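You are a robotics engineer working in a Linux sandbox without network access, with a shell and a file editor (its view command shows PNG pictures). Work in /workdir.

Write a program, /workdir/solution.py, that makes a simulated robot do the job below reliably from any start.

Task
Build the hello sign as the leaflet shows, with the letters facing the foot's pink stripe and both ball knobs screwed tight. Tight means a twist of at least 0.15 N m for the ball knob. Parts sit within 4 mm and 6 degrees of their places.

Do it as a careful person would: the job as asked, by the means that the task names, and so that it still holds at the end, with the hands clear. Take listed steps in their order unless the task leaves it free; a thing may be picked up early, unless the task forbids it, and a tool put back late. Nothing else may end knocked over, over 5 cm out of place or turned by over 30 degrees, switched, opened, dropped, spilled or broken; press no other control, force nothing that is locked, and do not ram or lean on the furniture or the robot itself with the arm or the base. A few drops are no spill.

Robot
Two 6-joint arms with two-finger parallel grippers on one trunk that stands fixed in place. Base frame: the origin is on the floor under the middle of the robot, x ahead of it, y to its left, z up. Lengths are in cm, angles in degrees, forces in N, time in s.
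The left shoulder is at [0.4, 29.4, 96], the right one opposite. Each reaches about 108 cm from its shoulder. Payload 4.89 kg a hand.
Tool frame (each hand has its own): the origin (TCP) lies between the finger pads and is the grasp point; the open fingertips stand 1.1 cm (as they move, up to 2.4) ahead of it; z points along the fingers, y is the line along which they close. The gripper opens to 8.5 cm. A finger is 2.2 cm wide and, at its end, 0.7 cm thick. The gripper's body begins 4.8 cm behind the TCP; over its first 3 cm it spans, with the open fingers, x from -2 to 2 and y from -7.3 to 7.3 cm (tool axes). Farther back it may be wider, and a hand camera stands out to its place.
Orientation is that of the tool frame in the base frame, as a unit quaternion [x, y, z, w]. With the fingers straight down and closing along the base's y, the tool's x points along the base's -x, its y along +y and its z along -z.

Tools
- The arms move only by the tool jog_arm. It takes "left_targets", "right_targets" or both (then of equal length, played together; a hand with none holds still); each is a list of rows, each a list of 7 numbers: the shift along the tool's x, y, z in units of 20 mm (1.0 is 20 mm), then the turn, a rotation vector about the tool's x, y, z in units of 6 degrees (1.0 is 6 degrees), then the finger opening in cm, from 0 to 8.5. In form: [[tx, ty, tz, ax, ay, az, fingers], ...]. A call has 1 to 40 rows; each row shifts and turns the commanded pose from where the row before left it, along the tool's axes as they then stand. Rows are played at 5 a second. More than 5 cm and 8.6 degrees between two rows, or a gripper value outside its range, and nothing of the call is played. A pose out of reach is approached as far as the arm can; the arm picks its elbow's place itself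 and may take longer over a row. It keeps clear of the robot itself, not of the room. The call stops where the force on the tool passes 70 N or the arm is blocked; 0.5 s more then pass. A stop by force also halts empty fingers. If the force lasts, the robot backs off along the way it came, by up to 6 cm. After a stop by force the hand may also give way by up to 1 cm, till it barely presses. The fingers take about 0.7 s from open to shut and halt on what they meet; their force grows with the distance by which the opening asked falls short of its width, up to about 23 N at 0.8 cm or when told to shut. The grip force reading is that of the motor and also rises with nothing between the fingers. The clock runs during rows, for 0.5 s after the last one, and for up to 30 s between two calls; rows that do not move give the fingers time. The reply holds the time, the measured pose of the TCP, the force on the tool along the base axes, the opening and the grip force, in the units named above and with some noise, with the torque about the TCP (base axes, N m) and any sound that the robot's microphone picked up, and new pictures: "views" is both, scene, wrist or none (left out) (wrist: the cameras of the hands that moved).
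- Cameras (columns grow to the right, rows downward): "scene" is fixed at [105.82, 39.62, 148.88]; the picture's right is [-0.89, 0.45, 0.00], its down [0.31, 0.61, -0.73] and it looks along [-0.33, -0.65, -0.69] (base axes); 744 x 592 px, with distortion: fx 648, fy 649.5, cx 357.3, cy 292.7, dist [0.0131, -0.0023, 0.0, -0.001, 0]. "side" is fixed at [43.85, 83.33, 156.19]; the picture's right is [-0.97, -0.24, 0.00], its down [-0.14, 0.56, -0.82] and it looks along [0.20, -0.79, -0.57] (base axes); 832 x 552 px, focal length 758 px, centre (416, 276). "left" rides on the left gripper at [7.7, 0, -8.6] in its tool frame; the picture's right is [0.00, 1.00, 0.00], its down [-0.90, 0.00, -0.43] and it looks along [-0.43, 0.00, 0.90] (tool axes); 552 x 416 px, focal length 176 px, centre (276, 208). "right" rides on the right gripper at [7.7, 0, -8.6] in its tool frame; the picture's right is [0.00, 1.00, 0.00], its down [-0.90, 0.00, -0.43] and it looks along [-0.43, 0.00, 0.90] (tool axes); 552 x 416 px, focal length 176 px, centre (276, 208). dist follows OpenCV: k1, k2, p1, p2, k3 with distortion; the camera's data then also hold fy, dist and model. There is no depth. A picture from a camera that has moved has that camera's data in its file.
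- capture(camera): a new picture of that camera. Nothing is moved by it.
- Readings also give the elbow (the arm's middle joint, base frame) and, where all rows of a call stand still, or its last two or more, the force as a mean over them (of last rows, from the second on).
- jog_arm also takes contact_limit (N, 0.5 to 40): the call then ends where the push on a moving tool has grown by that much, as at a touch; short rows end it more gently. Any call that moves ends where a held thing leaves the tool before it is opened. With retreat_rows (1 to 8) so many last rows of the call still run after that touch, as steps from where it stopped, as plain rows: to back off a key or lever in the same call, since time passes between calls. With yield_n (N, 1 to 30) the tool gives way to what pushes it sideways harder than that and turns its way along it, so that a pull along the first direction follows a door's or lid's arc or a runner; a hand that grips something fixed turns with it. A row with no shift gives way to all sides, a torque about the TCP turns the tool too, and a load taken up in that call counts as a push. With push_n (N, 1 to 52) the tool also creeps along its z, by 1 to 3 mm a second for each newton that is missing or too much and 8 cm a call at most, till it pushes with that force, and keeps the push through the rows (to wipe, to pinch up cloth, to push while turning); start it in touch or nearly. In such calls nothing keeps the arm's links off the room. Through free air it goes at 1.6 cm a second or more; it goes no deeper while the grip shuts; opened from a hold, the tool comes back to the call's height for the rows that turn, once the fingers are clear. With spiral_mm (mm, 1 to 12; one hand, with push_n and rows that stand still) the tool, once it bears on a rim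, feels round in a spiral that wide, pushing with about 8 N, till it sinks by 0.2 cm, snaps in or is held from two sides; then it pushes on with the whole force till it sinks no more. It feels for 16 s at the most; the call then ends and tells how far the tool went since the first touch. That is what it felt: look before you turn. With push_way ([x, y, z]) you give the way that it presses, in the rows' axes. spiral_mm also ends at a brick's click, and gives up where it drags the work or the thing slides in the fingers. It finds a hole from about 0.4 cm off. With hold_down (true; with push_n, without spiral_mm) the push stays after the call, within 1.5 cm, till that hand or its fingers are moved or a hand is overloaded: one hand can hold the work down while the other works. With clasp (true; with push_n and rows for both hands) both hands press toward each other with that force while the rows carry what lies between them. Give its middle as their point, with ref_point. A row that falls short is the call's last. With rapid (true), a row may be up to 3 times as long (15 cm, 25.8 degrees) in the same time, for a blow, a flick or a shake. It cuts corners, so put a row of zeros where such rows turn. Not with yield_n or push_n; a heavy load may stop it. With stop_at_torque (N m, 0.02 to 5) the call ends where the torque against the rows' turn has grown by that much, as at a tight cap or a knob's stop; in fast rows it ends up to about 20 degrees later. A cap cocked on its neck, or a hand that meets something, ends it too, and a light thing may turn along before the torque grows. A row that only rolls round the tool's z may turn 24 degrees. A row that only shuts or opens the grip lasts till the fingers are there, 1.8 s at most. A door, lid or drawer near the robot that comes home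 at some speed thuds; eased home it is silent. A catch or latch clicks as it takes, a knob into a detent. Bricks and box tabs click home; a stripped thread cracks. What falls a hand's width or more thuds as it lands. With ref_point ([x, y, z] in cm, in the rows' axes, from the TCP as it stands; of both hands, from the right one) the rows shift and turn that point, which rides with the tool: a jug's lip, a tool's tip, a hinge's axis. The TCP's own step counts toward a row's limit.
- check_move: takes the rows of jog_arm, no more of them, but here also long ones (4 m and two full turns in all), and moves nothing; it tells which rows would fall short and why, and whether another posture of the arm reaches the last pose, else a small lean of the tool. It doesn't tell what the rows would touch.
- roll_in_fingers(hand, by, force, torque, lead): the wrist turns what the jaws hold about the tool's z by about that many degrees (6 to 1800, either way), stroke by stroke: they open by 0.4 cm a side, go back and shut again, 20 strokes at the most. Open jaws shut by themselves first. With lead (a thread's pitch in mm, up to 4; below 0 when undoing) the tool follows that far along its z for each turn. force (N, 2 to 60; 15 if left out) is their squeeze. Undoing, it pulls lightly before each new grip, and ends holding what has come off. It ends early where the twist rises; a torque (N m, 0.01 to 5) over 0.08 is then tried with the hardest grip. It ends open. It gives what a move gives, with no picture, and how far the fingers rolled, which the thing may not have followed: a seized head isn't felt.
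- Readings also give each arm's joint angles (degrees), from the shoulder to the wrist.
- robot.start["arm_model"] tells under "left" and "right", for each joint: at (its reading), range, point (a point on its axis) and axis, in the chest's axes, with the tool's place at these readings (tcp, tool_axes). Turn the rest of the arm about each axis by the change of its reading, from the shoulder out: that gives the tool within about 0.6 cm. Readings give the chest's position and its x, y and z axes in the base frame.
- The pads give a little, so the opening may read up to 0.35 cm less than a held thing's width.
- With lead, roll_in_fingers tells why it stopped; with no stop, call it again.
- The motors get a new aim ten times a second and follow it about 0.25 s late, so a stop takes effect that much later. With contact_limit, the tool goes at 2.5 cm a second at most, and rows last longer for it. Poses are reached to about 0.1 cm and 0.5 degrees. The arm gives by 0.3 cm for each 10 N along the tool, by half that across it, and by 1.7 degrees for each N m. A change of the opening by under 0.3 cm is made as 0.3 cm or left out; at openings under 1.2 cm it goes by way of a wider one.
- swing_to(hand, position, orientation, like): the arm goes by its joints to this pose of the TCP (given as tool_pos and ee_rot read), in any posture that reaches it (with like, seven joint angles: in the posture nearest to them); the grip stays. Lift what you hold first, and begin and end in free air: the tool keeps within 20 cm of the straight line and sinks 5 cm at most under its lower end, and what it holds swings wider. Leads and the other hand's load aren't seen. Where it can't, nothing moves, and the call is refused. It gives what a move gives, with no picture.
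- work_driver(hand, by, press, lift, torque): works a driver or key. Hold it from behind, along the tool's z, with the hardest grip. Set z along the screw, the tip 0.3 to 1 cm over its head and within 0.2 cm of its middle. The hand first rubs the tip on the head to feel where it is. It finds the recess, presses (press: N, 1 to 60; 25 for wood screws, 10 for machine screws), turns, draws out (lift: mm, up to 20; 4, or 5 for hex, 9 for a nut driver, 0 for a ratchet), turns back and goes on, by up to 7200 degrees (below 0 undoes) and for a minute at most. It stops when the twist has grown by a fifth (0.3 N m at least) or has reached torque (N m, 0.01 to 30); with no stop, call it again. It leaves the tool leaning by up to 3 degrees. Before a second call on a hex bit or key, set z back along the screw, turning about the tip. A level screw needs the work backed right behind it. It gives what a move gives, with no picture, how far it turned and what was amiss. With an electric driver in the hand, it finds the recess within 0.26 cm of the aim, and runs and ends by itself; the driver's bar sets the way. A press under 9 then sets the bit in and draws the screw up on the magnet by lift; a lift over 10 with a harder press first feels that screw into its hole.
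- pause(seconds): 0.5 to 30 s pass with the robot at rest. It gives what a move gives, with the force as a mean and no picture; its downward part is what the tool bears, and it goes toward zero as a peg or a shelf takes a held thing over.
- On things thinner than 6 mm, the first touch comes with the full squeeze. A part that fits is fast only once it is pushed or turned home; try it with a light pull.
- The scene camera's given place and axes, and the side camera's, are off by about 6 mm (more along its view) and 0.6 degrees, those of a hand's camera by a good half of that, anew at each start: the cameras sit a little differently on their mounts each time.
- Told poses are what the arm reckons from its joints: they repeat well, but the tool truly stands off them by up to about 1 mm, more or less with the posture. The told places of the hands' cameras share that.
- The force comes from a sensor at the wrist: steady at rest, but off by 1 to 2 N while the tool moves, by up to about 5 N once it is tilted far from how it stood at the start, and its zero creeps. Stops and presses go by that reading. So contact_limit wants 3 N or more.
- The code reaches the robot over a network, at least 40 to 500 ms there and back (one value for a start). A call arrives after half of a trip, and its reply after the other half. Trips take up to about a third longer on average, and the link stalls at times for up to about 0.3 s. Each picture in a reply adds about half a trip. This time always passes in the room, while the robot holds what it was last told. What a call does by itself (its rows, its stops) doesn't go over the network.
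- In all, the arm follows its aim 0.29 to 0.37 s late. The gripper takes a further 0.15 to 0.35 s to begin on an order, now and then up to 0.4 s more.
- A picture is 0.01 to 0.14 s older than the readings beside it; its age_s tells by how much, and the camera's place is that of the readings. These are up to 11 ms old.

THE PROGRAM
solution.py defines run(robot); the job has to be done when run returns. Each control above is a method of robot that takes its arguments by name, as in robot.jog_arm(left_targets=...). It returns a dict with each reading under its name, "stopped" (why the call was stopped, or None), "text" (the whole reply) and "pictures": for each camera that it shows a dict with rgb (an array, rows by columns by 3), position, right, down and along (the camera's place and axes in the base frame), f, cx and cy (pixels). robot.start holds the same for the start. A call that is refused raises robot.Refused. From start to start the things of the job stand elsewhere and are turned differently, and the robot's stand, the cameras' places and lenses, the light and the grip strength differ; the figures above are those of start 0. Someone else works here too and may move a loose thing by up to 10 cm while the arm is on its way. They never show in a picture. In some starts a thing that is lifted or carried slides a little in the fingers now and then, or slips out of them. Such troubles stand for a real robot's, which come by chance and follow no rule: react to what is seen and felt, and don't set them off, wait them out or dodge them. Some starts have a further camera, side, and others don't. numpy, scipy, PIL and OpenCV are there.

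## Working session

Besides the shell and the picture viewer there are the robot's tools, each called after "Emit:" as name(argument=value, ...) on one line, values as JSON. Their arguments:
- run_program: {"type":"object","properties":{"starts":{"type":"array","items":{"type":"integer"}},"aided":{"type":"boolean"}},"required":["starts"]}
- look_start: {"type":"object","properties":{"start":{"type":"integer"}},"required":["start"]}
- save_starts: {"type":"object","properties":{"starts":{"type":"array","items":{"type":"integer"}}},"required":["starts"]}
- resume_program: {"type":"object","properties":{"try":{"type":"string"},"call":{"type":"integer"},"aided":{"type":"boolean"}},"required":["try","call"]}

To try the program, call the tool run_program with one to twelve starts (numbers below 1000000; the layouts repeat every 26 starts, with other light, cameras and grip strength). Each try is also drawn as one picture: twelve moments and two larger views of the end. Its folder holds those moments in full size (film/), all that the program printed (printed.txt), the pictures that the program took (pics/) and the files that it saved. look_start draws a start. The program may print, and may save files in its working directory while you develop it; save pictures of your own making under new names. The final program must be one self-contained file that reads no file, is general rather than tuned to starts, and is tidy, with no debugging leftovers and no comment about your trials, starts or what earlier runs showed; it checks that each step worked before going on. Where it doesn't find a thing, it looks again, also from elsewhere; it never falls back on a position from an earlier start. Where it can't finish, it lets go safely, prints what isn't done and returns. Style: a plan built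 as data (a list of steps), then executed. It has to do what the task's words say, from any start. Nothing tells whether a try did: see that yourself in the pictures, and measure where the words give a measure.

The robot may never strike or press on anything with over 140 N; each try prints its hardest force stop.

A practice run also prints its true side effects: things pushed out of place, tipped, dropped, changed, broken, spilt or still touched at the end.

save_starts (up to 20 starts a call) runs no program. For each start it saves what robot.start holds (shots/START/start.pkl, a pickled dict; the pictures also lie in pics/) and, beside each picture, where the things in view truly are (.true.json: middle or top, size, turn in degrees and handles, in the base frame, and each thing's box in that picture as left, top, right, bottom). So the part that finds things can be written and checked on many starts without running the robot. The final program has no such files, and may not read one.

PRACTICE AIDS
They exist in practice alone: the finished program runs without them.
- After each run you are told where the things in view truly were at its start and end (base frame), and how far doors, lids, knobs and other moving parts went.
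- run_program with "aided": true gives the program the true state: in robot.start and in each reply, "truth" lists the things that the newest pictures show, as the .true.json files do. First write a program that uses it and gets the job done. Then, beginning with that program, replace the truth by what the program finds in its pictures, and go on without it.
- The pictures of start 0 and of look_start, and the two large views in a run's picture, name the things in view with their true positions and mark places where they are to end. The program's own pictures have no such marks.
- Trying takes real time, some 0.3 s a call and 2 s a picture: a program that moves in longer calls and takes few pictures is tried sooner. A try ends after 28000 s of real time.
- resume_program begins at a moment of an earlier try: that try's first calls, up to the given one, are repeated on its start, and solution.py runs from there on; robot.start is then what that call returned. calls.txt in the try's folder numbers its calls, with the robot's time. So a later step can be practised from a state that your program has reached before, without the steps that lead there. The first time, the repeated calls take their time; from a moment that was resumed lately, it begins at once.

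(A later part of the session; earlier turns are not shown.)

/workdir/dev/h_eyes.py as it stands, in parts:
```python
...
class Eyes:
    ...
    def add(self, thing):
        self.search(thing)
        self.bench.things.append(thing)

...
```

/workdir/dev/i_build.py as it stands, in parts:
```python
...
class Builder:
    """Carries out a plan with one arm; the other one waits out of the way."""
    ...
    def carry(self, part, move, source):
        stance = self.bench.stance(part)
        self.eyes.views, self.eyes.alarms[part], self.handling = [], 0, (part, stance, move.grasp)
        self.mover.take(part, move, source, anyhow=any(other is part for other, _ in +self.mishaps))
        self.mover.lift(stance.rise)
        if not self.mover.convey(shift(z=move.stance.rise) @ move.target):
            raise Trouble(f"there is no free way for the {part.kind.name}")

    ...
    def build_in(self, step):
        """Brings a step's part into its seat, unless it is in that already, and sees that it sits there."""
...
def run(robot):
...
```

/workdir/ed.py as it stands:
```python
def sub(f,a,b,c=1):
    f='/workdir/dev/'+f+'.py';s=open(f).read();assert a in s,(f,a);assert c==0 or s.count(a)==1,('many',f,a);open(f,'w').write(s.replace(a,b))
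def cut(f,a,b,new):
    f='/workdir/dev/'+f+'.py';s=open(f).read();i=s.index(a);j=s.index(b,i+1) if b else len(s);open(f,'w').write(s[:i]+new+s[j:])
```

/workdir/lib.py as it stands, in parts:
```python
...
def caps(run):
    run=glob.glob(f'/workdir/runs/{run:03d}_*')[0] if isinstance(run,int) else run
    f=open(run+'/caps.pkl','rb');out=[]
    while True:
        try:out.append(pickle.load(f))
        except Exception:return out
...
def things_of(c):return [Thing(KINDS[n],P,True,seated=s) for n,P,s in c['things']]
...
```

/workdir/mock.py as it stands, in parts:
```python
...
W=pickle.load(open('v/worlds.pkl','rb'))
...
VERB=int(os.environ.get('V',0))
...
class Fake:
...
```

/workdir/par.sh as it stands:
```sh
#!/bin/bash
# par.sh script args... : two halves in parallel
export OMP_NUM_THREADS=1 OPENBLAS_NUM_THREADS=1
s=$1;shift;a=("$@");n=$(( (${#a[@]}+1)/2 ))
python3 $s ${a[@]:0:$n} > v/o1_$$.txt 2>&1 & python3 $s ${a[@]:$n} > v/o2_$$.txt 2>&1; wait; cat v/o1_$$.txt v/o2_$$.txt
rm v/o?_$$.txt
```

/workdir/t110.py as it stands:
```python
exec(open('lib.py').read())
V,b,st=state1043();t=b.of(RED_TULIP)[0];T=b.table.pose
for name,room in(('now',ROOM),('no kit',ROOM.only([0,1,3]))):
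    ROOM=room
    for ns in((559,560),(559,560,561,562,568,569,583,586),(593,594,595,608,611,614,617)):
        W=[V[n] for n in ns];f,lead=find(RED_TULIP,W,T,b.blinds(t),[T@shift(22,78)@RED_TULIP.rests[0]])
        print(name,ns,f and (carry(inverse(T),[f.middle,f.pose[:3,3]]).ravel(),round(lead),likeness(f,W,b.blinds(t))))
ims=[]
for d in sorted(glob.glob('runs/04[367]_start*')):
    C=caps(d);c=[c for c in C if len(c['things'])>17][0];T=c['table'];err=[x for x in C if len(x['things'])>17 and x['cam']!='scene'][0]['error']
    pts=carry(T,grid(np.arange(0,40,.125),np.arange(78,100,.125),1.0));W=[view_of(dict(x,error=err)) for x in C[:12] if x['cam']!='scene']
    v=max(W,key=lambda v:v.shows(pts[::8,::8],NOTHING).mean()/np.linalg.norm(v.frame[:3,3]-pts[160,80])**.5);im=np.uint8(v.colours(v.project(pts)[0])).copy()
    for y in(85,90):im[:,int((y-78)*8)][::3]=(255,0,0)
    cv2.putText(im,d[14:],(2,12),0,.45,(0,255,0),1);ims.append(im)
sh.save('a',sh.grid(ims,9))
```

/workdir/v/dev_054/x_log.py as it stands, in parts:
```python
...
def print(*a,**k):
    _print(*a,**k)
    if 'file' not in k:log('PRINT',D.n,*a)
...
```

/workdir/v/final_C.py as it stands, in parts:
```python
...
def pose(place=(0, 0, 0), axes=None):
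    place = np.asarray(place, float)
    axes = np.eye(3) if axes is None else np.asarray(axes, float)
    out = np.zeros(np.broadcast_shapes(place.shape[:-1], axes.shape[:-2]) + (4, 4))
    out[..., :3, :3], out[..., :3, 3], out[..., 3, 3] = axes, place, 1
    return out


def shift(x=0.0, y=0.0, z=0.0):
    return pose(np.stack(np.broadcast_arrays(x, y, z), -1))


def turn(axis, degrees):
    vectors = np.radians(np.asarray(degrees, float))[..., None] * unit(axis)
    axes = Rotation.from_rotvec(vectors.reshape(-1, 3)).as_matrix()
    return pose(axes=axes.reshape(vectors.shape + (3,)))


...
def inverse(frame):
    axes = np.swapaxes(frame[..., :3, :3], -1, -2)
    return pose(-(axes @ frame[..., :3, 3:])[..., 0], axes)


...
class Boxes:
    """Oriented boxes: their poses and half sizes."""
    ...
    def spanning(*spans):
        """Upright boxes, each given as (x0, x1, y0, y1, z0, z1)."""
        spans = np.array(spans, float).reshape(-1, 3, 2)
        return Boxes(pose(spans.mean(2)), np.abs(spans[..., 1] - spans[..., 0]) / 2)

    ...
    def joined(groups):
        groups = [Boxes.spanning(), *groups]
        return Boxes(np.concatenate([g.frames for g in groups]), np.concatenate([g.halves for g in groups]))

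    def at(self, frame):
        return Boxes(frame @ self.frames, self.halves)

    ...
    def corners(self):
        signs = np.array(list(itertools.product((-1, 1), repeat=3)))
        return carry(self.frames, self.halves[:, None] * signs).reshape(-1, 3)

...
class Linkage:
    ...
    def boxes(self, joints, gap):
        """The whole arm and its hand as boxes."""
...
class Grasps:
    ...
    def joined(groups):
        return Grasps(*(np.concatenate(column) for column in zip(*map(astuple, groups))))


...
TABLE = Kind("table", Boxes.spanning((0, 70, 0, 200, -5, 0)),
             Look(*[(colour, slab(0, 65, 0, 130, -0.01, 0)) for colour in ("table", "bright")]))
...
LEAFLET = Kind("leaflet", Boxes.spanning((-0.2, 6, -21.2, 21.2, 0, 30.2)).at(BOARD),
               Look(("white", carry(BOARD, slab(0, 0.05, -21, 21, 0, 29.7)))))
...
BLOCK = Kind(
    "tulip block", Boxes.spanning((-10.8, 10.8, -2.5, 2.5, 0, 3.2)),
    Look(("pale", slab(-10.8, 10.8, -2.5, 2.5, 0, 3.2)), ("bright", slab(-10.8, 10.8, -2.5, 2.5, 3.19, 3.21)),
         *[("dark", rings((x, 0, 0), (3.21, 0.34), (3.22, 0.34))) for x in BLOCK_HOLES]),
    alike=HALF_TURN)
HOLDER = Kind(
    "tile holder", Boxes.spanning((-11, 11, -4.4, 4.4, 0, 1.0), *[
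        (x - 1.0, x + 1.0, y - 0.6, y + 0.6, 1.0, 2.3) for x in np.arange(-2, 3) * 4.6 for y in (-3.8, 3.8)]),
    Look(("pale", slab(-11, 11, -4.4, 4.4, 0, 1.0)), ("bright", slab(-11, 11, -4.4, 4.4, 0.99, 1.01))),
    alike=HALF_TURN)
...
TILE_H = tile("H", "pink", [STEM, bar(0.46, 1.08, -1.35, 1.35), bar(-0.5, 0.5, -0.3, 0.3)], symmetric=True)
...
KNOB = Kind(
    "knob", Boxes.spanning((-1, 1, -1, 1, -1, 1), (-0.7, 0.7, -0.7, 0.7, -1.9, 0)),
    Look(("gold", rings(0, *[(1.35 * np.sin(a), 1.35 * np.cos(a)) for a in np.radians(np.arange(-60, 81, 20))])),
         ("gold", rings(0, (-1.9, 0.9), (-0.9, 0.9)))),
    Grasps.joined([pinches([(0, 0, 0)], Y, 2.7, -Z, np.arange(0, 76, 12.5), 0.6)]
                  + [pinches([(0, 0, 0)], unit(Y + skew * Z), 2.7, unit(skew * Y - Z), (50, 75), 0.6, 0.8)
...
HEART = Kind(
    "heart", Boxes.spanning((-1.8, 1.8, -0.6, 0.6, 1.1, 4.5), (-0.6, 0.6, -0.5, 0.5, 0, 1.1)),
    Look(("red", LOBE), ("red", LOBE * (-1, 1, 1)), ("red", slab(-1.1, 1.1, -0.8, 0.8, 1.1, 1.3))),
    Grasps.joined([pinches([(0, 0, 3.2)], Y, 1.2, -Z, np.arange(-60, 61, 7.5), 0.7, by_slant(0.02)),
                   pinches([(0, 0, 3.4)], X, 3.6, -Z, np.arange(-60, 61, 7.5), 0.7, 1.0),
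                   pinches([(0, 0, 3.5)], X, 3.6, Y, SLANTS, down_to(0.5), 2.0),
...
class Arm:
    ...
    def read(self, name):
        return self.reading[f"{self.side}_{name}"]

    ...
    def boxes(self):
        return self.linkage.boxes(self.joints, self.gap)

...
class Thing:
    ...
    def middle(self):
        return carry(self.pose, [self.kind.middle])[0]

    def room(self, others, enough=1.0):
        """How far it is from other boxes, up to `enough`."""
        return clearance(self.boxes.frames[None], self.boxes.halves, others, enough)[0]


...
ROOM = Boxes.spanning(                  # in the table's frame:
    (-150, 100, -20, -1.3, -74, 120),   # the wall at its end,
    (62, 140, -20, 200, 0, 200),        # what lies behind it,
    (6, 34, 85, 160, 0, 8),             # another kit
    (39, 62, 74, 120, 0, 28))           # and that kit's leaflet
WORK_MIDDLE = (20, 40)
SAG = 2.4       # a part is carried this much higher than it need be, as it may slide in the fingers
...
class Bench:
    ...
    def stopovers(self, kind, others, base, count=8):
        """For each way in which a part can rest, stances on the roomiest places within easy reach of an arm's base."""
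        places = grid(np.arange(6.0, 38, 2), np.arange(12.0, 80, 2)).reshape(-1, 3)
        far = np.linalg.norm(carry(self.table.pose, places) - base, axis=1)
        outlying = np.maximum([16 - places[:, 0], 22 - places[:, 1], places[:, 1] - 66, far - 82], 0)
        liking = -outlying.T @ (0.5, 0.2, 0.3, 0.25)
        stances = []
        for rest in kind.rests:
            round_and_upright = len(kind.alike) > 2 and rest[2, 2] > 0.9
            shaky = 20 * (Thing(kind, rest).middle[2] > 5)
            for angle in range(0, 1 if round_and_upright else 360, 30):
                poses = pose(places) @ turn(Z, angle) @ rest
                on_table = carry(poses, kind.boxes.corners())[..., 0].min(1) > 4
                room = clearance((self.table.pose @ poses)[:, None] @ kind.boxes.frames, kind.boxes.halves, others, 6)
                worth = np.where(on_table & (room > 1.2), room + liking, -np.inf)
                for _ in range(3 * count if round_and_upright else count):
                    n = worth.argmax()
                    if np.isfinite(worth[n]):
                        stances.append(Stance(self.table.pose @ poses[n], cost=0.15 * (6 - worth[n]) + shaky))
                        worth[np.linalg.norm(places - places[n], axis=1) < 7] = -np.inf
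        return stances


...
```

View /workdir/v/a.png

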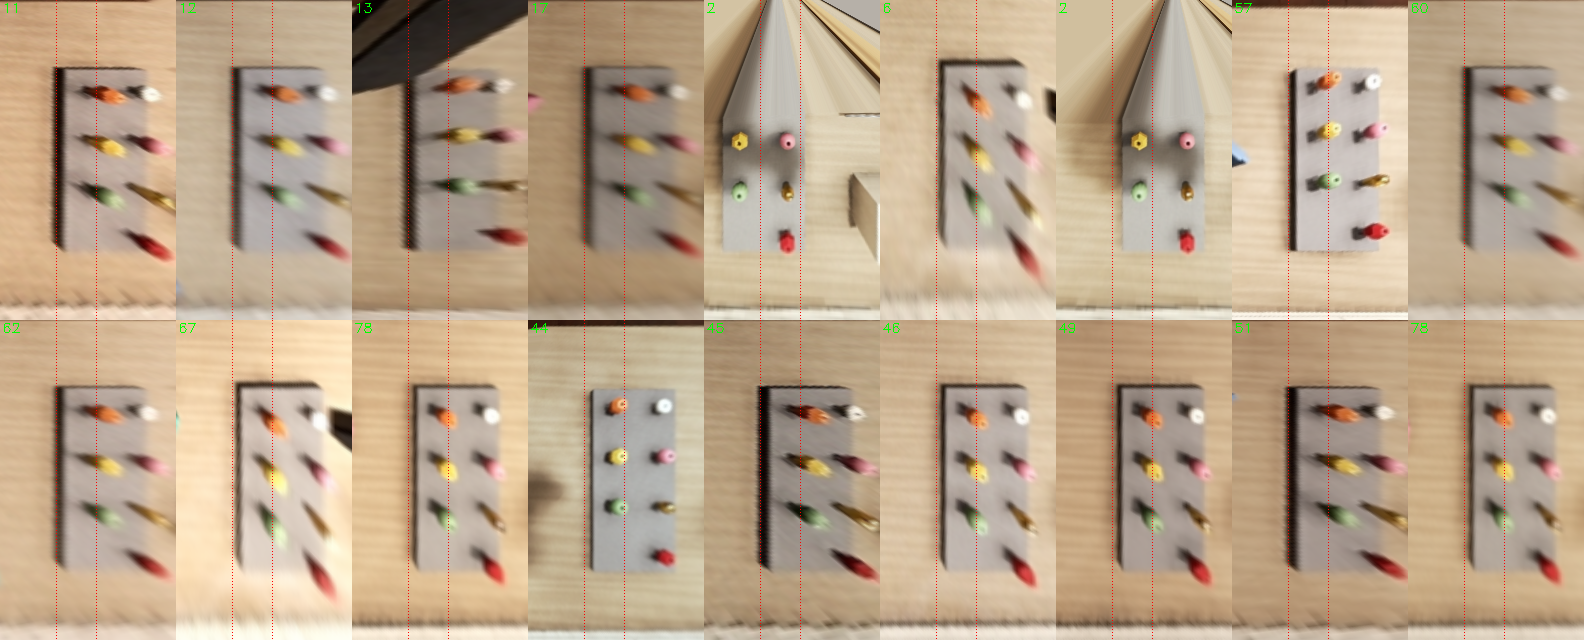

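```bash
cd /workdir && cat > t111.py <<'EOF'
exec(open('lib.py').read())
for d in sorted(glob.glob('runs/04[367]_start*')):
    C=caps(d);c=[c for c in C if len(c['things'])>17][0];T=c['table'];th=things_of(c)
    print(d[5:],c['n'],'first',C[0]['table'][:2,3],'final',T[:2,3],*[f"{t.kind.name} {carry(inverse(T),[t.middle])[0][:2]}" for t in th if t.kind in(HOLDER,BLOCK,LEAFLET)])
EOF
python3 t111.py
```

```text
043_start11 34 first [ 56. -69.] final [ 55.52 -68.41] leaflet [51.69 33.83] tulip block [ 7.37 19.34] tile holder [19.52 62.21]
043_start12 35 first [ 55. -57.] final [ 55.59 -58.24] leaflet [50.82 23.53] tulip block [12.41 13.1 ] tile holder [16.98 59.33]
043_start13 36 first [ 57. -61.] final [ 55.44 -63.37] leaflet [50.09 24.41] tulip block [ 5.92 17.16] tile holder [16.99 59.39]
043_start17 34 first [ 56. -57.] final [ 55.53 -58.36] leaflet [51.16 28.52] tulip block [ 8.43 17.87] tile holder [15.02 58.78]
043_start2 37 first [ 56. -53.] final [ 55.6  -62.42] leaflet [51.77 21.98] tulip block [ 8.42 11.94] tile holder [16.64 49.04]
043_start6 41 first [ 55. -63.] final [ 55.48 -63.36] leaflet [50.95 25.19] tulip block [ 8.44 17.83] tile holder [16.94 59.32]
046_start2 69 first [ 56. -53.] final [ 55.47 -68.34] leaflet [51.81 28.08] tulip block [ 8.5  17.85] tile holder [16.65 54.96]
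046_start57 33 first [76.37  1.41] final [77.09  1.74] leaflet [49.54 27.38] tulip block [ 5.64 17.62] tile holder [16.89 59.33]
046_start60 37 first [ 65. -57.] final [ 65.43 -58.34] leaflet [51.53 22.5 ] tulip block [ 9.6  13.44] tile holder [16.99 59.32]
046_start62 32 first [ 65. -61.] final [ 65.59 -63.38] leaflet [52.34 30.75] tulip block [ 4.42 16.4 ] tile holder [16.97 59.38]
046_start67 34 first [ 56. -62.] final [ 55.59 -63.21] leaflet [52.   28.58] tulip block [ 5.51 18.14] tile holder [16.98 59.32]
046_start78 34 first [ 61. -61.] final [ 60.72 -63.34] leaflet [50.41 28.84] tulip block [ 6.89 19.43] tile holder [16.97 59.38]
047_start44 61 first [ 18.38 -60.81] final [  5.08 -73.4 ] leaflet [50.2  27.98] tulip block [ 5.59 20.72] tile holder [18.88 53.5 ]
047_start45 37 first [ 55. -63.] final [ 55.57 -63.25] leaflet [51.37 29.2 ] tulip block [ 8.44 17.79] tile holder [16.97 59.33]
047_start46 34 first [ 61. -63.] final [ 60.53 -63.41] leaflet [52.36 33.67] tulip block [ 6.67 15.69] tile holder [16.97 59.38]
047_start49 34 first [ 61. -62.] final [ 60.64 -63.34] leaflet [51.71 25.79] tulip block [11.84 18.58] tile holder [17.   59.39]
047_start51 36 first [ 56. -58.] final [ 55.69 -58.27] leaflet [51.47 24.08] tulip block [ 7.32 17.57] tile holder [16.96 59.3 ]
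047_start78 34 first [ 61. -61.] final [ 60.68 -63.33] leaflet [50.41 28.96] tulip block [ 6.88 19.43] tile holder [16.98 59.39]
```

```bash
cd /workdir && cat drops.py | cut -c1-260; cat mock.py | cut -c1-220
```

```text
import sys;argv=sys.argv[1:];sys.argv=sys.argv[:1]
__name__='x';exec(open('mock.py').read())
rng=np.random.default_rng(int(os.environ.get('S',0)));TR=[];K=int(os.environ.get('K',2));OUT=[]
_jog=Arm.jog
def jog(a,poses,**k):TR.extend(poses);return _jog(a,poses,**k)
Arm.jog=jog
def drop(b,part,P):
    k=part.kind;mid=Thing(k,P).middle;h=mid[2]-74
    for n in range(50):
        lie=k.lies[rng.integers(len(k.lies))] if k not in (HEART,*TULIPS) else k.lies[1]
        if k in TILES:lie=k.lies[int(rng.random()<.85)]
        if k is KNOB:lie=k.lies[0]
        if k is RAIL:lie=k.lies[int(rng.random()<.15)]
        if k is POST or (k in TILES and lie[2,2]<.5):lie=lie@k.twins[rng.integers(len(k.twins))]
        if k in TILES and lie[2,2]<.5 and lie[2,1]>.5:lie=shift(z=.2)@lie
        m=Thing(k,lie).middle;s=(1.5+.2*h)*(1.5 if k is KNOB else 1)*(1+n/20)
        Q=pose([*(mid[:2]+rng.normal(0,s,2)),74])@turn(Z,rng.uniform(0,360))@shift(-m[0],-m[1])@lie
        bx=k.boxes.at(Q);t=carry(inverse(b.bench.table.pose),[Thing(k,Q).middle])[0]
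        if clearance(bx.frames[None],bx.halves,b.bench.blinds(part),1)[0]>0:return Q,t
    return None,None
_carry=Builder.carry
def wcarry(b,part,move,source):
    TR.clear();_carry(b,part,move,source)
    if part.kind is FOOT:return
    rows=TR[7:37];P0=part.pose;step=b.step_of(part);keep=b.mover.part;b.mover.part=None
    for _ in range(K):
        Q,t=drop(b,part,rows[rng.integers(len(rows))]@b.mover.hold)
        if Q is None:continue
        part.pose=Q;goals=b.goals(step)
        if t[0]<0:res='OFF'
        else:res='ok' if b.moves(Errand(part,lambda:goals)) else 'STUCK'
        OUT.append(res)
        if res=='STUCK':
            print('  ',b.arm.robot.i,part.kind.name,t.round(0),'up',Q[2,:3].round(0),flush=True)
            pickle.dump((b.arm.robot.i,b.bench.table.pose,[(x.kind.name,x.pose,x.seated) for x in b.bench.things],b.bench.things.index(part),[(s.title,b.bench.things.index(b.part_for[s])) for s in b.steps],b.arm.joints),open(f'v/stuck_{b.arm.robot.i}_{len(OUT)
    part.pose=P0;b.mover.part=keep
Builder.carry=wcarry
for i in map(int,argv):
    r=Fake(i);r.i=i;find_table=lambda v:Thing(TABLE,W[i][0]);t=time.process_time();OUT.clear()
    try:run(r)
    except Exception:traceback.print_exc()
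    print(i,f'{time.process_time()-t:.0f}s',dict(collections.Counter(OUT)),flush=True)
exec(open('lib.py').read())
import types,traceback,os
W=pickle.load(open('v/worlds.pkl','rb'))
KINDS={k.name:k for k in (*PARTS,FOOT,BLOCK,HOLDER,LEAFLET)}
VERB=int(os.environ.get('V',0))
class Refused(Exception):pass
class Fake:
    Refused=Refused
    def __init__(s,i):
        s.start=pickle.load(open(f'/workdir/shots/{i}/start.pkl','rb'));s.r=dict(s.start);s.calls=s.rows=s.pics=0;s.b=None;s.log=[]
        s.L={h:Linkage(h,s.start) for h in('left','right')}
    def jog_arm(s,views=None,**kw):
        h='left' if 'left_targets' in kw else 'right';rows=kw[h+'_targets'];s.calls+=1;s.rows+=len(rows)
        T=pose(s.r[h+'_tool_pos'],Rotation.from_quat(s.r[h+'_ee_rot']).as_matrix());q0=np.delete(s.r[h+'_joint angles'],2)
        assert 1<=len(rows)<=40
        for r in rows:
            assert np.linalg.norm(r[:3])*2<=5 and np.linalg.norm(r[3:6])*6<=8.6,r
            T=twisted(T,np.r_[2*np.array(r[:3]),np.radians(6*np.array(r[3:6]))]);q,ok=s.L[h].solve(T)
            if np.abs(q-q0).max()>40:print('JUMP',q0,q)
            if not ok and (np.maximum(JOINT_LOW-q,q-JOINT_HIGH).max()>2):print('OUT',q)
            q0=q
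        g=rows[-1][6]
        if g==0:g=s.b.mover.width or 0
        s.r['stopped']=None
        s.r=dict(s.r);s.r.update({h+'_tool_pos':T[:3,3],h+'_ee_rot':Rotation.from_matrix(T[:3,:3]).as_quat(),h+'_joint angles':np.insert(q,2,0),h+'_finger_gap':g,'stopped':None})
        return s.r
    def pause(s,**kw):return s.r
    def roll_in_fingers(s,**kw):
        s.r=dict(s.r,stopped='the twist at the wrist rose to the torque asked for');return s.r
def capture(e,name=None):
    e.arm.robot.pics+=1;v=types.SimpleNamespace(frame=e.arm.tool@CAMERA_IN_TOOL if name is None else pose((105,39,148)));e.views.append(v);return v
Eyes.capture=capture
Eyes.refit=lambda *a,**k:True
Eyes.glance=lambda e:[e.capture(),e.capture("scene")]
def spot(e,t):t.sure=True;return True
Eyes.spot=spot
def survey(e):
    for p in SURVEY:e.look(e.bench.place(*p),FAR)
    e.bench.things=[Thing(KINDS[n],P,True) for n,P in W[e.arm.robot.i][1]];e.bench.unknown=NOTHING;e.arm.robot.world=e.bench
Eyes.survey=survey
_pick=Builder.pick_up
def pick(b,e):
    t=time.process_time();m=_pick(b,e);part,then=e.part,e.then
    g=part.kind.grasps;sl=lambda P:round(np.degrees(np.arccos(min(1,-(P@g.tools[m.grasp])[2,2]))))
    n=part.kind.name.replace('letter ','').replace(' tulip','')
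    b.arm.robot.log.append(n+('' if m.last else '~' if then is None else '^'))
    if VERB:print(f'  {part.kind.name:14} last {m.last} aside {then is not None} cost {m.cost:.1f} w {g.widths[m.grasp]} slants {sl(m.source)} {sl(m.target)} wider {m.wider} to',(inverse(b.bench.table.pose)@m.target)[:3,
    return m
Builder.pick_up=pick
_drag=Mover.drag
def drag(m,tool,step):
    m.arm.robot.log.append('DRAG');_drag(m,tool,step)
    if VERB:print('  drag',inverse(m.bench.table.pose)[:3,:3]@step,'slant %.0f'%np.degrees(np.arccos(min(1,-tool[2,2]))))
Mover.drag=drag
_init=Builder.__init__
def init(b,robot,plan):robot.b=b;_init(b,robot,plan)
Builder.do=lambda b,step:getattr(b,step.action)(step)
def dump(b,part,f):pickle.dump((b.arm.robot.i,b.bench.table.pose,[(x.kind.name,x.pose,x.seated) for x in b.bench.things],b.bench.things.index(part),[(s.title,b.bench.things.index(b.part_for[s])) for s in b.steps],b.arm.j
def give_up(b):traceback.print_exc(0);dump(b,b.part_for[b.steps[0]],f'v/fail_{b.arm.robot.i}.pkl')
Builder.give_up=give_up
Builder.__init__=init
if __name__=='__main__':
  for i in map(int,sys.argv[1:]):
    r=Fake(i);r.i=i;find_table=lambda v:Thing(TABLE,W[i][0]);t=time.process_time();err=''
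    try:run(r)
    except BaseException as e:err=repr(e)+(traceback.format_exc() if not isinstance(e,(Trouble,SystemExit)) else '')
    print(i,f'{time.process_time()-t:.0f}s calls {r.calls} rows {r.rows} pics {r.pics}',' '.join(r.log),err,flush=True)
```

```bash
cd /workdir && cat > tray.py <<'EOF'
import sys;argv=sys.argv[1:];sys.argv=sys.argv[:1]
__name__='x';exec(open('mock.py').read())
import copy
# parts teleported against the neighbouring tray: can the step still be done?
if os.environ.get('ROOMV'):ROOM=Boxes.spanning((-150,100,-20,-1.3,-74,120),(62,140,-20,200,0,200),*eval(os.environ['ROOMV']),(39,62,74,120,0,28))
def do(b,step):
    if step.kind in(RED_TULIP,KNOB,HEART,TILE_H) and step.kind not in b.tested:
        b.tested.add(step.kind);part=b.part_for[step];k=part.kind;rng=np.random.default_rng(b.arm.robot.i)
        for n in range(6 if k is RED_TULIP else 2):
            keep=[(t,t.pose,t.seated) for t in b.bench.things];r0=b.arm.robot.r;a0=dict(vars(b.arm));L=len(b.arm.robot.log)
            while True:
                lie=k.lies[0 if k is KNOB else 1];m=Thing(k,lie).middle;ang=rng.uniform(0,360)
                P=shift(rng.uniform(12,30),0)@turn(Z,ang)@shift(-m[0],-m[1])@lie;c=k.boxes.at(P).corners();P=shift(y=86.1-c[:,1].max())@P
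                if c[:,0].min()>2 and c[:,0].max()<38 and Thing(k,b.bench.table.pose@P).room(Boxes.joined([t.boxes for t in b.bench.things if t is not part]))>.3:break
            part.pose=b.bench.table.pose@P
            try:b.build_in(step);res='ok'
            except Trouble as t:res='STUCK'
            RES[k.name,res]+=1
            if res!='ok' or VERB:print('  ',b.arm.robot.i,k.name,res,Thing(k,P).middle.round(0),round(ang),b.arm.robot.log[L:])
            for t,p,s in keep:t.pose,t.seated,t.sure=p,s,True
            b.arm.robot.r=r0;vars(b.arm).update(a0);b.mover.part=b.handling=None
    getattr(b,step.action)(step)
Builder.do=do;RES=collections.Counter()
for i in map(int,argv):
    r=Fake(i);r.i=i;find_table=lambda v:Thing(TABLE,W[i][0]);Builder.tested=set()
    try:run(r)
    except Exception:traceback.print_exc()
print(sorted(RES.items()))
EOF
echo now; time ./par.sh tray.py 3 10 | tail -30; echo split; time ROOMV="[(8,32,86,97,0,1),(6,34,87.2,160,0,8)]" ./par.sh tray.py 3 10
```

```text
now
   3 knob STUCK [16. 84.  1.] 31 []
   3 knob STUCK [22. 85.  1.] 288 []
   3 heart STUCK [22. 84.  1.] 288 []
[(('heart', 'STUCK'), 1), (('heart', 'ok'), 1), (('knob', 'STUCK'), 2), (('letter H', 'ok'), 2), (('red tulip', 'ok'), 6)]
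   10 knob STUCK [16. 85.  1.] 344 []
   10 knob STUCK [15. 85.  1.] 298 []
   10 red tulip STUCK [14. 85.  1.] 185 []
   10 red tulip STUCK [29. 73.  1.] 298 ['DRAG', 'DRAG']
[(('heart', 'ok'), 2), (('knob', 'STUCK'), 2), (('letter H', 'ok'), 2), (('red tulip', 'STUCK'), 2), (('red tulip', 'ok'), 4)]
split
[(('heart', 'ok'), 2), (('knob', 'ok'), 2), (('letter H', 'ok'), 2), (('red tulip', 'ok'), 6)]
   10 red tulip STUCK [29. 73.  1.] 298 ['DRAG', 'DRAG']
[(('heart', 'ok'), 2), (('knob', 'ok'), 2), (('letter H', 'ok'), 2), (('red tulip', 'STUCK'), 1), (('red tulip', 'ok'), 5)]
real	1m8.314s
user	1m57.850s
sys	0m8.562s

real	1m14.238s
user	2m14.126s
sys	0m10.121s
```

```bash
cd /workdir && cat > e4.py <<'EOF'
from ed import *
sub('g_bench','''    (6, 34, 85, 160, 0, 8),             # another kit
    (39, 62, 74, 120, 0, 28))           # and that kit's leaflet
''','''    (8, 32, 86, 97, 0, 1),              # another kit's tray,
    (6, 34, 87.2, 160, 0, 8),           # what stands on that and beyond it,
    (39, 62, 74, 120, 0, 28))           # and that kit's leaflet
''')
sub('g_bench','''liking = -outlying.T @ (0.5, 0.2, 0.3, 0.25)''','''liking = -outlying.T @ (0.5, 0.2, 0.45, 0.25)''')
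EOF
python3 e4.py
sed -i "s/for name,room in((.now.,ROOM),(.no kit.,ROOM.only(\[0,1,3\]))):/for name,room in(('now',ROOM),):/; /^ims=\[\]/,\$d" t110.py; python3 t110.py
sed -i "s/else '^'))/else '^')+(lambda y:'(%.0f)'%y if y>68 else '')(carry(inverse(b.bench.table.pose),[Thing(part.kind,m.target).middle])[0,1]))/" mock.py
time ./par.sh mock.py $(seq 0 25) | cut -c1-210
```

```text
now (559, 560) (array([22.2 , 84.85,  1.2 , 33.47, 76.26,  0.3 ]), 88, (np.float64(153.5399521730909), np.float64(0.9138538301914628)))
now (559, 560, 561, 562, 568, 569, 583, 586) (array([22.22, 84.85,  1.2 , 33.48, 76.24,  0.3 ]), 97, (np.float64(394.6587034484752), np.float64(0.914420571123624)))
now (593, 594, 595, 608, 611, 614, 617) (array([22.24, 84.85,  1.2 , 33.47, 76.21,  0.3 ]), 177, (np.float64(392.6416523401509), np.float64(0.9229473337049221)))
Still running in the background as job /tmp/bash_jobs.1000/3e2f4c8220f2 (pid 18728).
```

```bash
cd /workdir; J=/tmp/bash_jobs.1000/3e2f4c8220f2; for i in $(seq 100); do [ -f $J/rc ] && break; sleep 5; done; cat $J/rc; cat $J/stdout | tail -30; cat $J/stderr | tail; md5sum solution.py v/final_C.py
```

```text
0
now (559, 560) (array([22.2 , 84.85,  1.2 , 33.47, 76.26,  0.3 ]), 88, (np.float64(153.5399521730909), np.float64(0.9138538301914628)))
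now (559, 560, 561, 562, 568, 569, 583, 586) (array([22.22, 84.85,  1.2 , 33.48, 76.24,  0.3 ]), 97, (np.float64(394.6587034484752), np.float64(0.914420571123624)))
now (593, 594, 595, 608, 611, 614, 617) (array([22.24, 84.85,  1.2 , 33.47, 76.21,  0.3 ]), 177, (np.float64(392.6416523401509), np.float64(0.9229473337049221)))
0 36s calls 414 rows 2711 pics 103 post~ post post~ post O L L~ L E~ E H rail knob~ knob knob~(70) knob red^ heart~ heart yellow red purple 
1 35s calls 416 rows 2681 pics 103 L^(72) post~ post post~ post O L L~(70) L E H rail~ rail knob~ knob knob~ knob red^(70) heart yellow red purple 
2 40s calls 385 rows 2488 pics 101 post~ post post O L L E H rail~ rail knob~ knob~ knob knob~ knob red^ heart yellow red purple 
3 35s calls 385 rows 2505 pics 99 post~ post post~ post O L L~(70) L E H rail knob~ knob knob~(70) knob red^ heart yellow red purple 
4 46s calls 438 rows 2937 pics 109 foot post~ post~ post post~ post O L L~ L E H rail knob~ knob knob~ knob red^ purple^ heart yellow red purple 
5 40s calls 369 rows 2440 pics 99 post post~ post O L L E H rail knob~ knob knob~ knob~ knob heart~ heart yellow red purple 
6 38s calls 411 rows 2613 pics 105 L^(70) post~ post post~ post O~ O L L E~(70) E H rail knob~ knob knob~ knob red^(70) heart yellow red purple 
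7 46s calls 382 rows 2454 pics 101 foot post~ post post~ post O L L E H rail knob~ knob knob~ knob red^ heart yellow red purple 
8 52s calls 494 rows 3132 pics 119 foot L^ post~ post post~ post O L L~ L E~ E DRAG H~ H DRAG rail~ rail knob~ knob knob~ knob red^ purple^ heart yellow red purple 
9 40s calls 417 rows 2628 pics 107 post~ post post~ post O~ O L L~ L E H~ H rail~ rail knob~ knob knob~ knob red^ heart yellow red purple 
10 37s calls 456 rows 2979 pics 111 post~ post~ post post~ post O~ O~(74) O~(72) O L L~ L E~ E H rail knob~ knob knob~ knob red^ heart yellow red purple 
11 44s calls 387 rows 2525 pics 101 post~ post post~ post O L L E H rail knob~ knob~ knob knob~ knob red^(74) heart yellow red purple 
12 49s calls 440 rows 2846 pics 115 post~ post post~ post O~ O L L~ L E H rail knob~ knob~ knob knob~ knob~ knob red^ purple^ heart yellow red purple 
13 34s calls 418 rows 2706 pics 103 post~ post post~ post O~ O L L E H~ H rail~ rail knob~(70) knob knob~ knob red^(70) heart yellow red purple 
14 87s calls 493 rows 3155 pics 117 post^ H^ L^(78) H^ post post~ post O L~ L~ L L E~ E H~ H rail knob~ knob~ knob knob~ knob red^ purple^ heart yellow red purple 
15 35s calls 396 rows 2521 pics 101 L^ post~ post post~ post O L L E H~ H rail knob~ knob knob~ knob heart~ heart yellow red purple 
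16 51s calls 461 rows 2965 pics 111 L^ post~ post post~(78) post O~ O L L E H~ H~ H~ H rail knob~ knob knob~ knob~ knob red^ heart yellow red purple 
17 39s calls 407 rows 2530 pics 103 O^ post~ post post~ post O L~ L~ L L E H rail knob~ knob knob~ knob red^(70) heart yellow red purple 
18 51s calls 367 rows 2400 pics 95 post post~(72) post O~ O L L E H rail knob~ knob~ knob knob~ knob heart yellow red purple 
19 48s calls 404 rows 2633 pics 103 post~ post post~(76) post O~ O L L E H rail~ rail knob~ knob~ knob knob~ knob red^ heart yellow red purple 
20 31s calls 406 rows 2641 pics 101 post~ post post~ post O L L~(70) L E H~ H rail knob~ knob knob~ knob red^(70) heart yellow red purple 
21 57s calls 384 rows 2437 pics 101 post post~ post O L L E H rail knob~ knob~ knob knob~ knob~ knob heart~ heart yellow red purple 
22 54s calls 389 rows 2581 pics 105 post post~ post O L L E H rail~ rail knob~ knob~ knob knob~ knob~ knob heart~ heart yellow red purple 
23 43s calls 412 rows 2565 pics 103 E^(72) post~ post post~ post O L L~ L E H rail knob~ knob knob~ knob red^(70) heart yellow red purple 
24 44s calls 423 rows 2776 pics 107 DRAG H^ post~ post~ post DRAG post~ post O L L E H rail knob~ knob knob~ knob red^(70) heart yellow red purple 
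25 43s calls 401 rows 2644 pics 103 L^ DRAG rail^ post~ post post~ post O L L E H rail knob~ knob knob~ knob red^ heart yellow red purple 
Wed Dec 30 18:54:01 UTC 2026

real	10m34.375s
user	18m3.842s
sys	1m14.092s
e0898e7023646d200a4abf48bb7cd5e3  solution.py
e0898e7023646d200a4abf48bb7cd5e3  v/final_C.py
```

```bash
cd /workdir && md5sum solution.py v/final_*.py && cat mkd.sh && cat /tmp/bash_jobs.1000/3e2f4c8220f2/stdout | tail -40
```

```text
e0898e7023646d200a4abf48bb7cd5e3  solution.py
5c1cd0e7a341fd8d7cab57a85cb3ef28  v/final_A.py
43b6c4bfe225adbc1902011ce71ce1ca  v/final_B.py
e0898e7023646d200a4abf48bb7cd5e3  v/final_C.py
#!/bin/bash
./mk.sh a_geom.py b_arm.py c_kit.py d_plan.py e_arm.py f_see.py g_bench.py h_eyes.py i_build.py "$@"
now (559, 560) (array([22.2 , 84.85,  1.2 , 33.47, 76.26,  0.3 ]), 88, (np.float64(153.5399521730909), np.float64(0.9138538301914628)))
now (559, 560, 561, 562, 568, 569, 583, 586) (array([22.22, 84.85,  1.2 , 33.48, 76.24,  0.3 ]), 97, (np.float64(394.6587034484752), np.float64(0.914420571123624)))
now (593, 594, 595, 608, 611, 614, 617) (array([22.24, 84.85,  1.2 , 33.47, 76.21,  0.3 ]), 177, (np.float64(392.6416523401509), np.float64(0.9229473337049221)))
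0 36s calls 414 rows 2711 pics 103 post~ post post~ post O L L~ L E~ E H rail knob~ knob knob~(70) knob red^ heart~ heart yellow red purple 
1 35s calls 416 rows 2681 pics 103 L^(72) post~ post post~ post O L L~(70) L E H rail~ rail knob~ knob knob~ knob red^(70) heart yellow red purple 
2 40s calls 385 rows 2488 pics 101 post~ post post O L L E H rail~ rail knob~ knob~ knob knob~ knob red^ heart yellow red purple 
3 35s calls 385 rows 2505 pics 99 post~ post post~ post O L L~(70) L E H rail knob~ knob knob~(70) knob red^ heart yellow red purple 
4 46s calls 438 rows 2937 pics 109 foot post~ post~ post post~ post O L L~ L E H rail knob~ knob knob~ knob red^ purple^ heart yellow red purple 
5 40s calls 369 rows 2440 pics 99 post post~ post O L L E H rail knob~ knob knob~ knob~ knob heart~ heart yellow red purple 
6 38s calls 411 rows 2613 pics 105 L^(70) post~ post post~ post O~ O L L E~(70) E H rail knob~ knob knob~ knob red^(70) heart yellow red purple 
7 46s calls 382 rows 2454 pics 101 foot post~ post post~ post O L L E H rail knob~ knob knob~ knob red^ heart yellow red purple 
8 52s calls 494 rows 3132 pics 119 foot L^ post~ post post~ post O L L~ L E~ E DRAG H~ H DRAG rail~ rail knob~ knob knob~ knob red^ purple^ heart yellow red purple 
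9 40s calls 417 rows 2628 pics 107 post~ post post~ post O~ O L L~ L E H~ H rail~ rail knob~ knob knob~ knob red^ heart yellow red purple 
10 37s calls 456 rows 2979 pics 111 post~ post~ post post~ post O~ O~(74) O~(72) O L L~ L E~ E H rail knob~ knob knob~ knob red^ heart yellow red purple 
11 44s calls 387 rows 2525 pics 101 post~ post post~ post O L L E H rail knob~ knob~ knob knob~ knob red^(74) heart yellow red purple 
12 49s calls 440 rows 2846 pics 115 post~ post post~ post O~ O L L~ L E H rail knob~ knob~ knob knob~ knob~ knob red^ purple^ heart yellow red purple 
13 34s calls 418 rows 2706 pics 103 post~ post post~ post O~ O L L E H~ H rail~ rail knob~(70) knob knob~ knob red^(70) heart yellow red purple 
14 87s calls 493 rows 3155 pics 117 post^ H^ L^(78) H^ post post~ post O L~ L~ L L E~ E H~ H rail knob~ knob~ knob knob~ knob red^ purple^ heart yellow red purple 
15 35s calls 396 rows 2521 pics 101 L^ post~ post post~ post O L L E H~ H rail knob~ knob knob~ knob heart~ heart yellow red purple 
16 51s calls 461 rows 2965 pics 111 L^ post~ post post~(78) post O~ O L L E H~ H~ H~ H rail knob~ knob knob~ knob~ knob red^ heart yellow red purple 
17 39s calls 407 rows 2530 pics 103 O^ post~ post post~ post O L~ L~ L L E H rail knob~ knob knob~ knob red^(70) heart yellow red purple 
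18 51s calls 367 rows 2400 pics 95 post post~(72) post O~ O L L E H rail knob~ knob~ knob knob~ knob heart yellow red purple 
19 48s calls 404 rows 2633 pics 103 post~ post post~(76) post O~ O L L E H rail~ rail knob~ knob~ knob knob~ knob red^ heart yellow red purple 
20 31s calls 406 rows 2641 pics 101 post~ post post~ post O L L~(70) L E H~ H rail knob~ knob knob~ knob red^(70) heart yellow red purple 
21 57s calls 384 rows 2437 pics 101 post post~ post O L L E H rail knob~ knob~ knob knob~ knob~ knob heart~ heart yellow red purple 
22 54s calls 389 rows 2581 pics 105 post post~ post O L L E H rail~ rail knob~ knob~ knob knob~ knob~ knob heart~ heart yellow red purple 
23 43s calls 412 rows 2565 pics 103 E^(72) post~ post post~ post O L L~ L E H rail knob~ knob knob~ knob red^(70) heart yellow red purple 
24 44s calls 423 rows 2776 pics 107 DRAG H^ post~ post~ post DRAG post~ post O L L E H rail knob~ knob knob~ knob red^(70) heart yellow red purple 
25 43s calls 401 rows 2644 pics 103 L^ DRAG rail^ post~ post post~ post O L L E H rail knob~ knob knob~ knob red^ heart yellow red purple 
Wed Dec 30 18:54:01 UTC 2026
```

```bash
cd /workdir && ./mkd.sh; cp solution.py v/final_D.py; diff v/final_C.py v/final_D.py; awk 'length>120' solution.py | wc -l; python -m pyflakes solution.py 2>&1 | head; python -c "import ast;ast.parse(open('solution.py').read())"; wc -l solution.py; md5sum solution.py
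```

```text
1419c1419,1420
<     (6, 34, 85, 160, 0, 8),             # another kit
---
>     (8, 32, 86, 97, 0, 1),              # another kit's tray,
>     (6, 34, 87.2, 160, 0, 8),           # what stands on that and beyond it,
1485c1486
<         liking = -outlying.T @ (0.5, 0.2, 0.3, 0.25)
---
>         liking = -outlying.T @ (0.5, 0.2, 0.45, 0.25)
0
python3.13: No module named pyflakes
2327 solution.py
9d4184af0d9ec4eb034e76559b56df6b  solution.py
```

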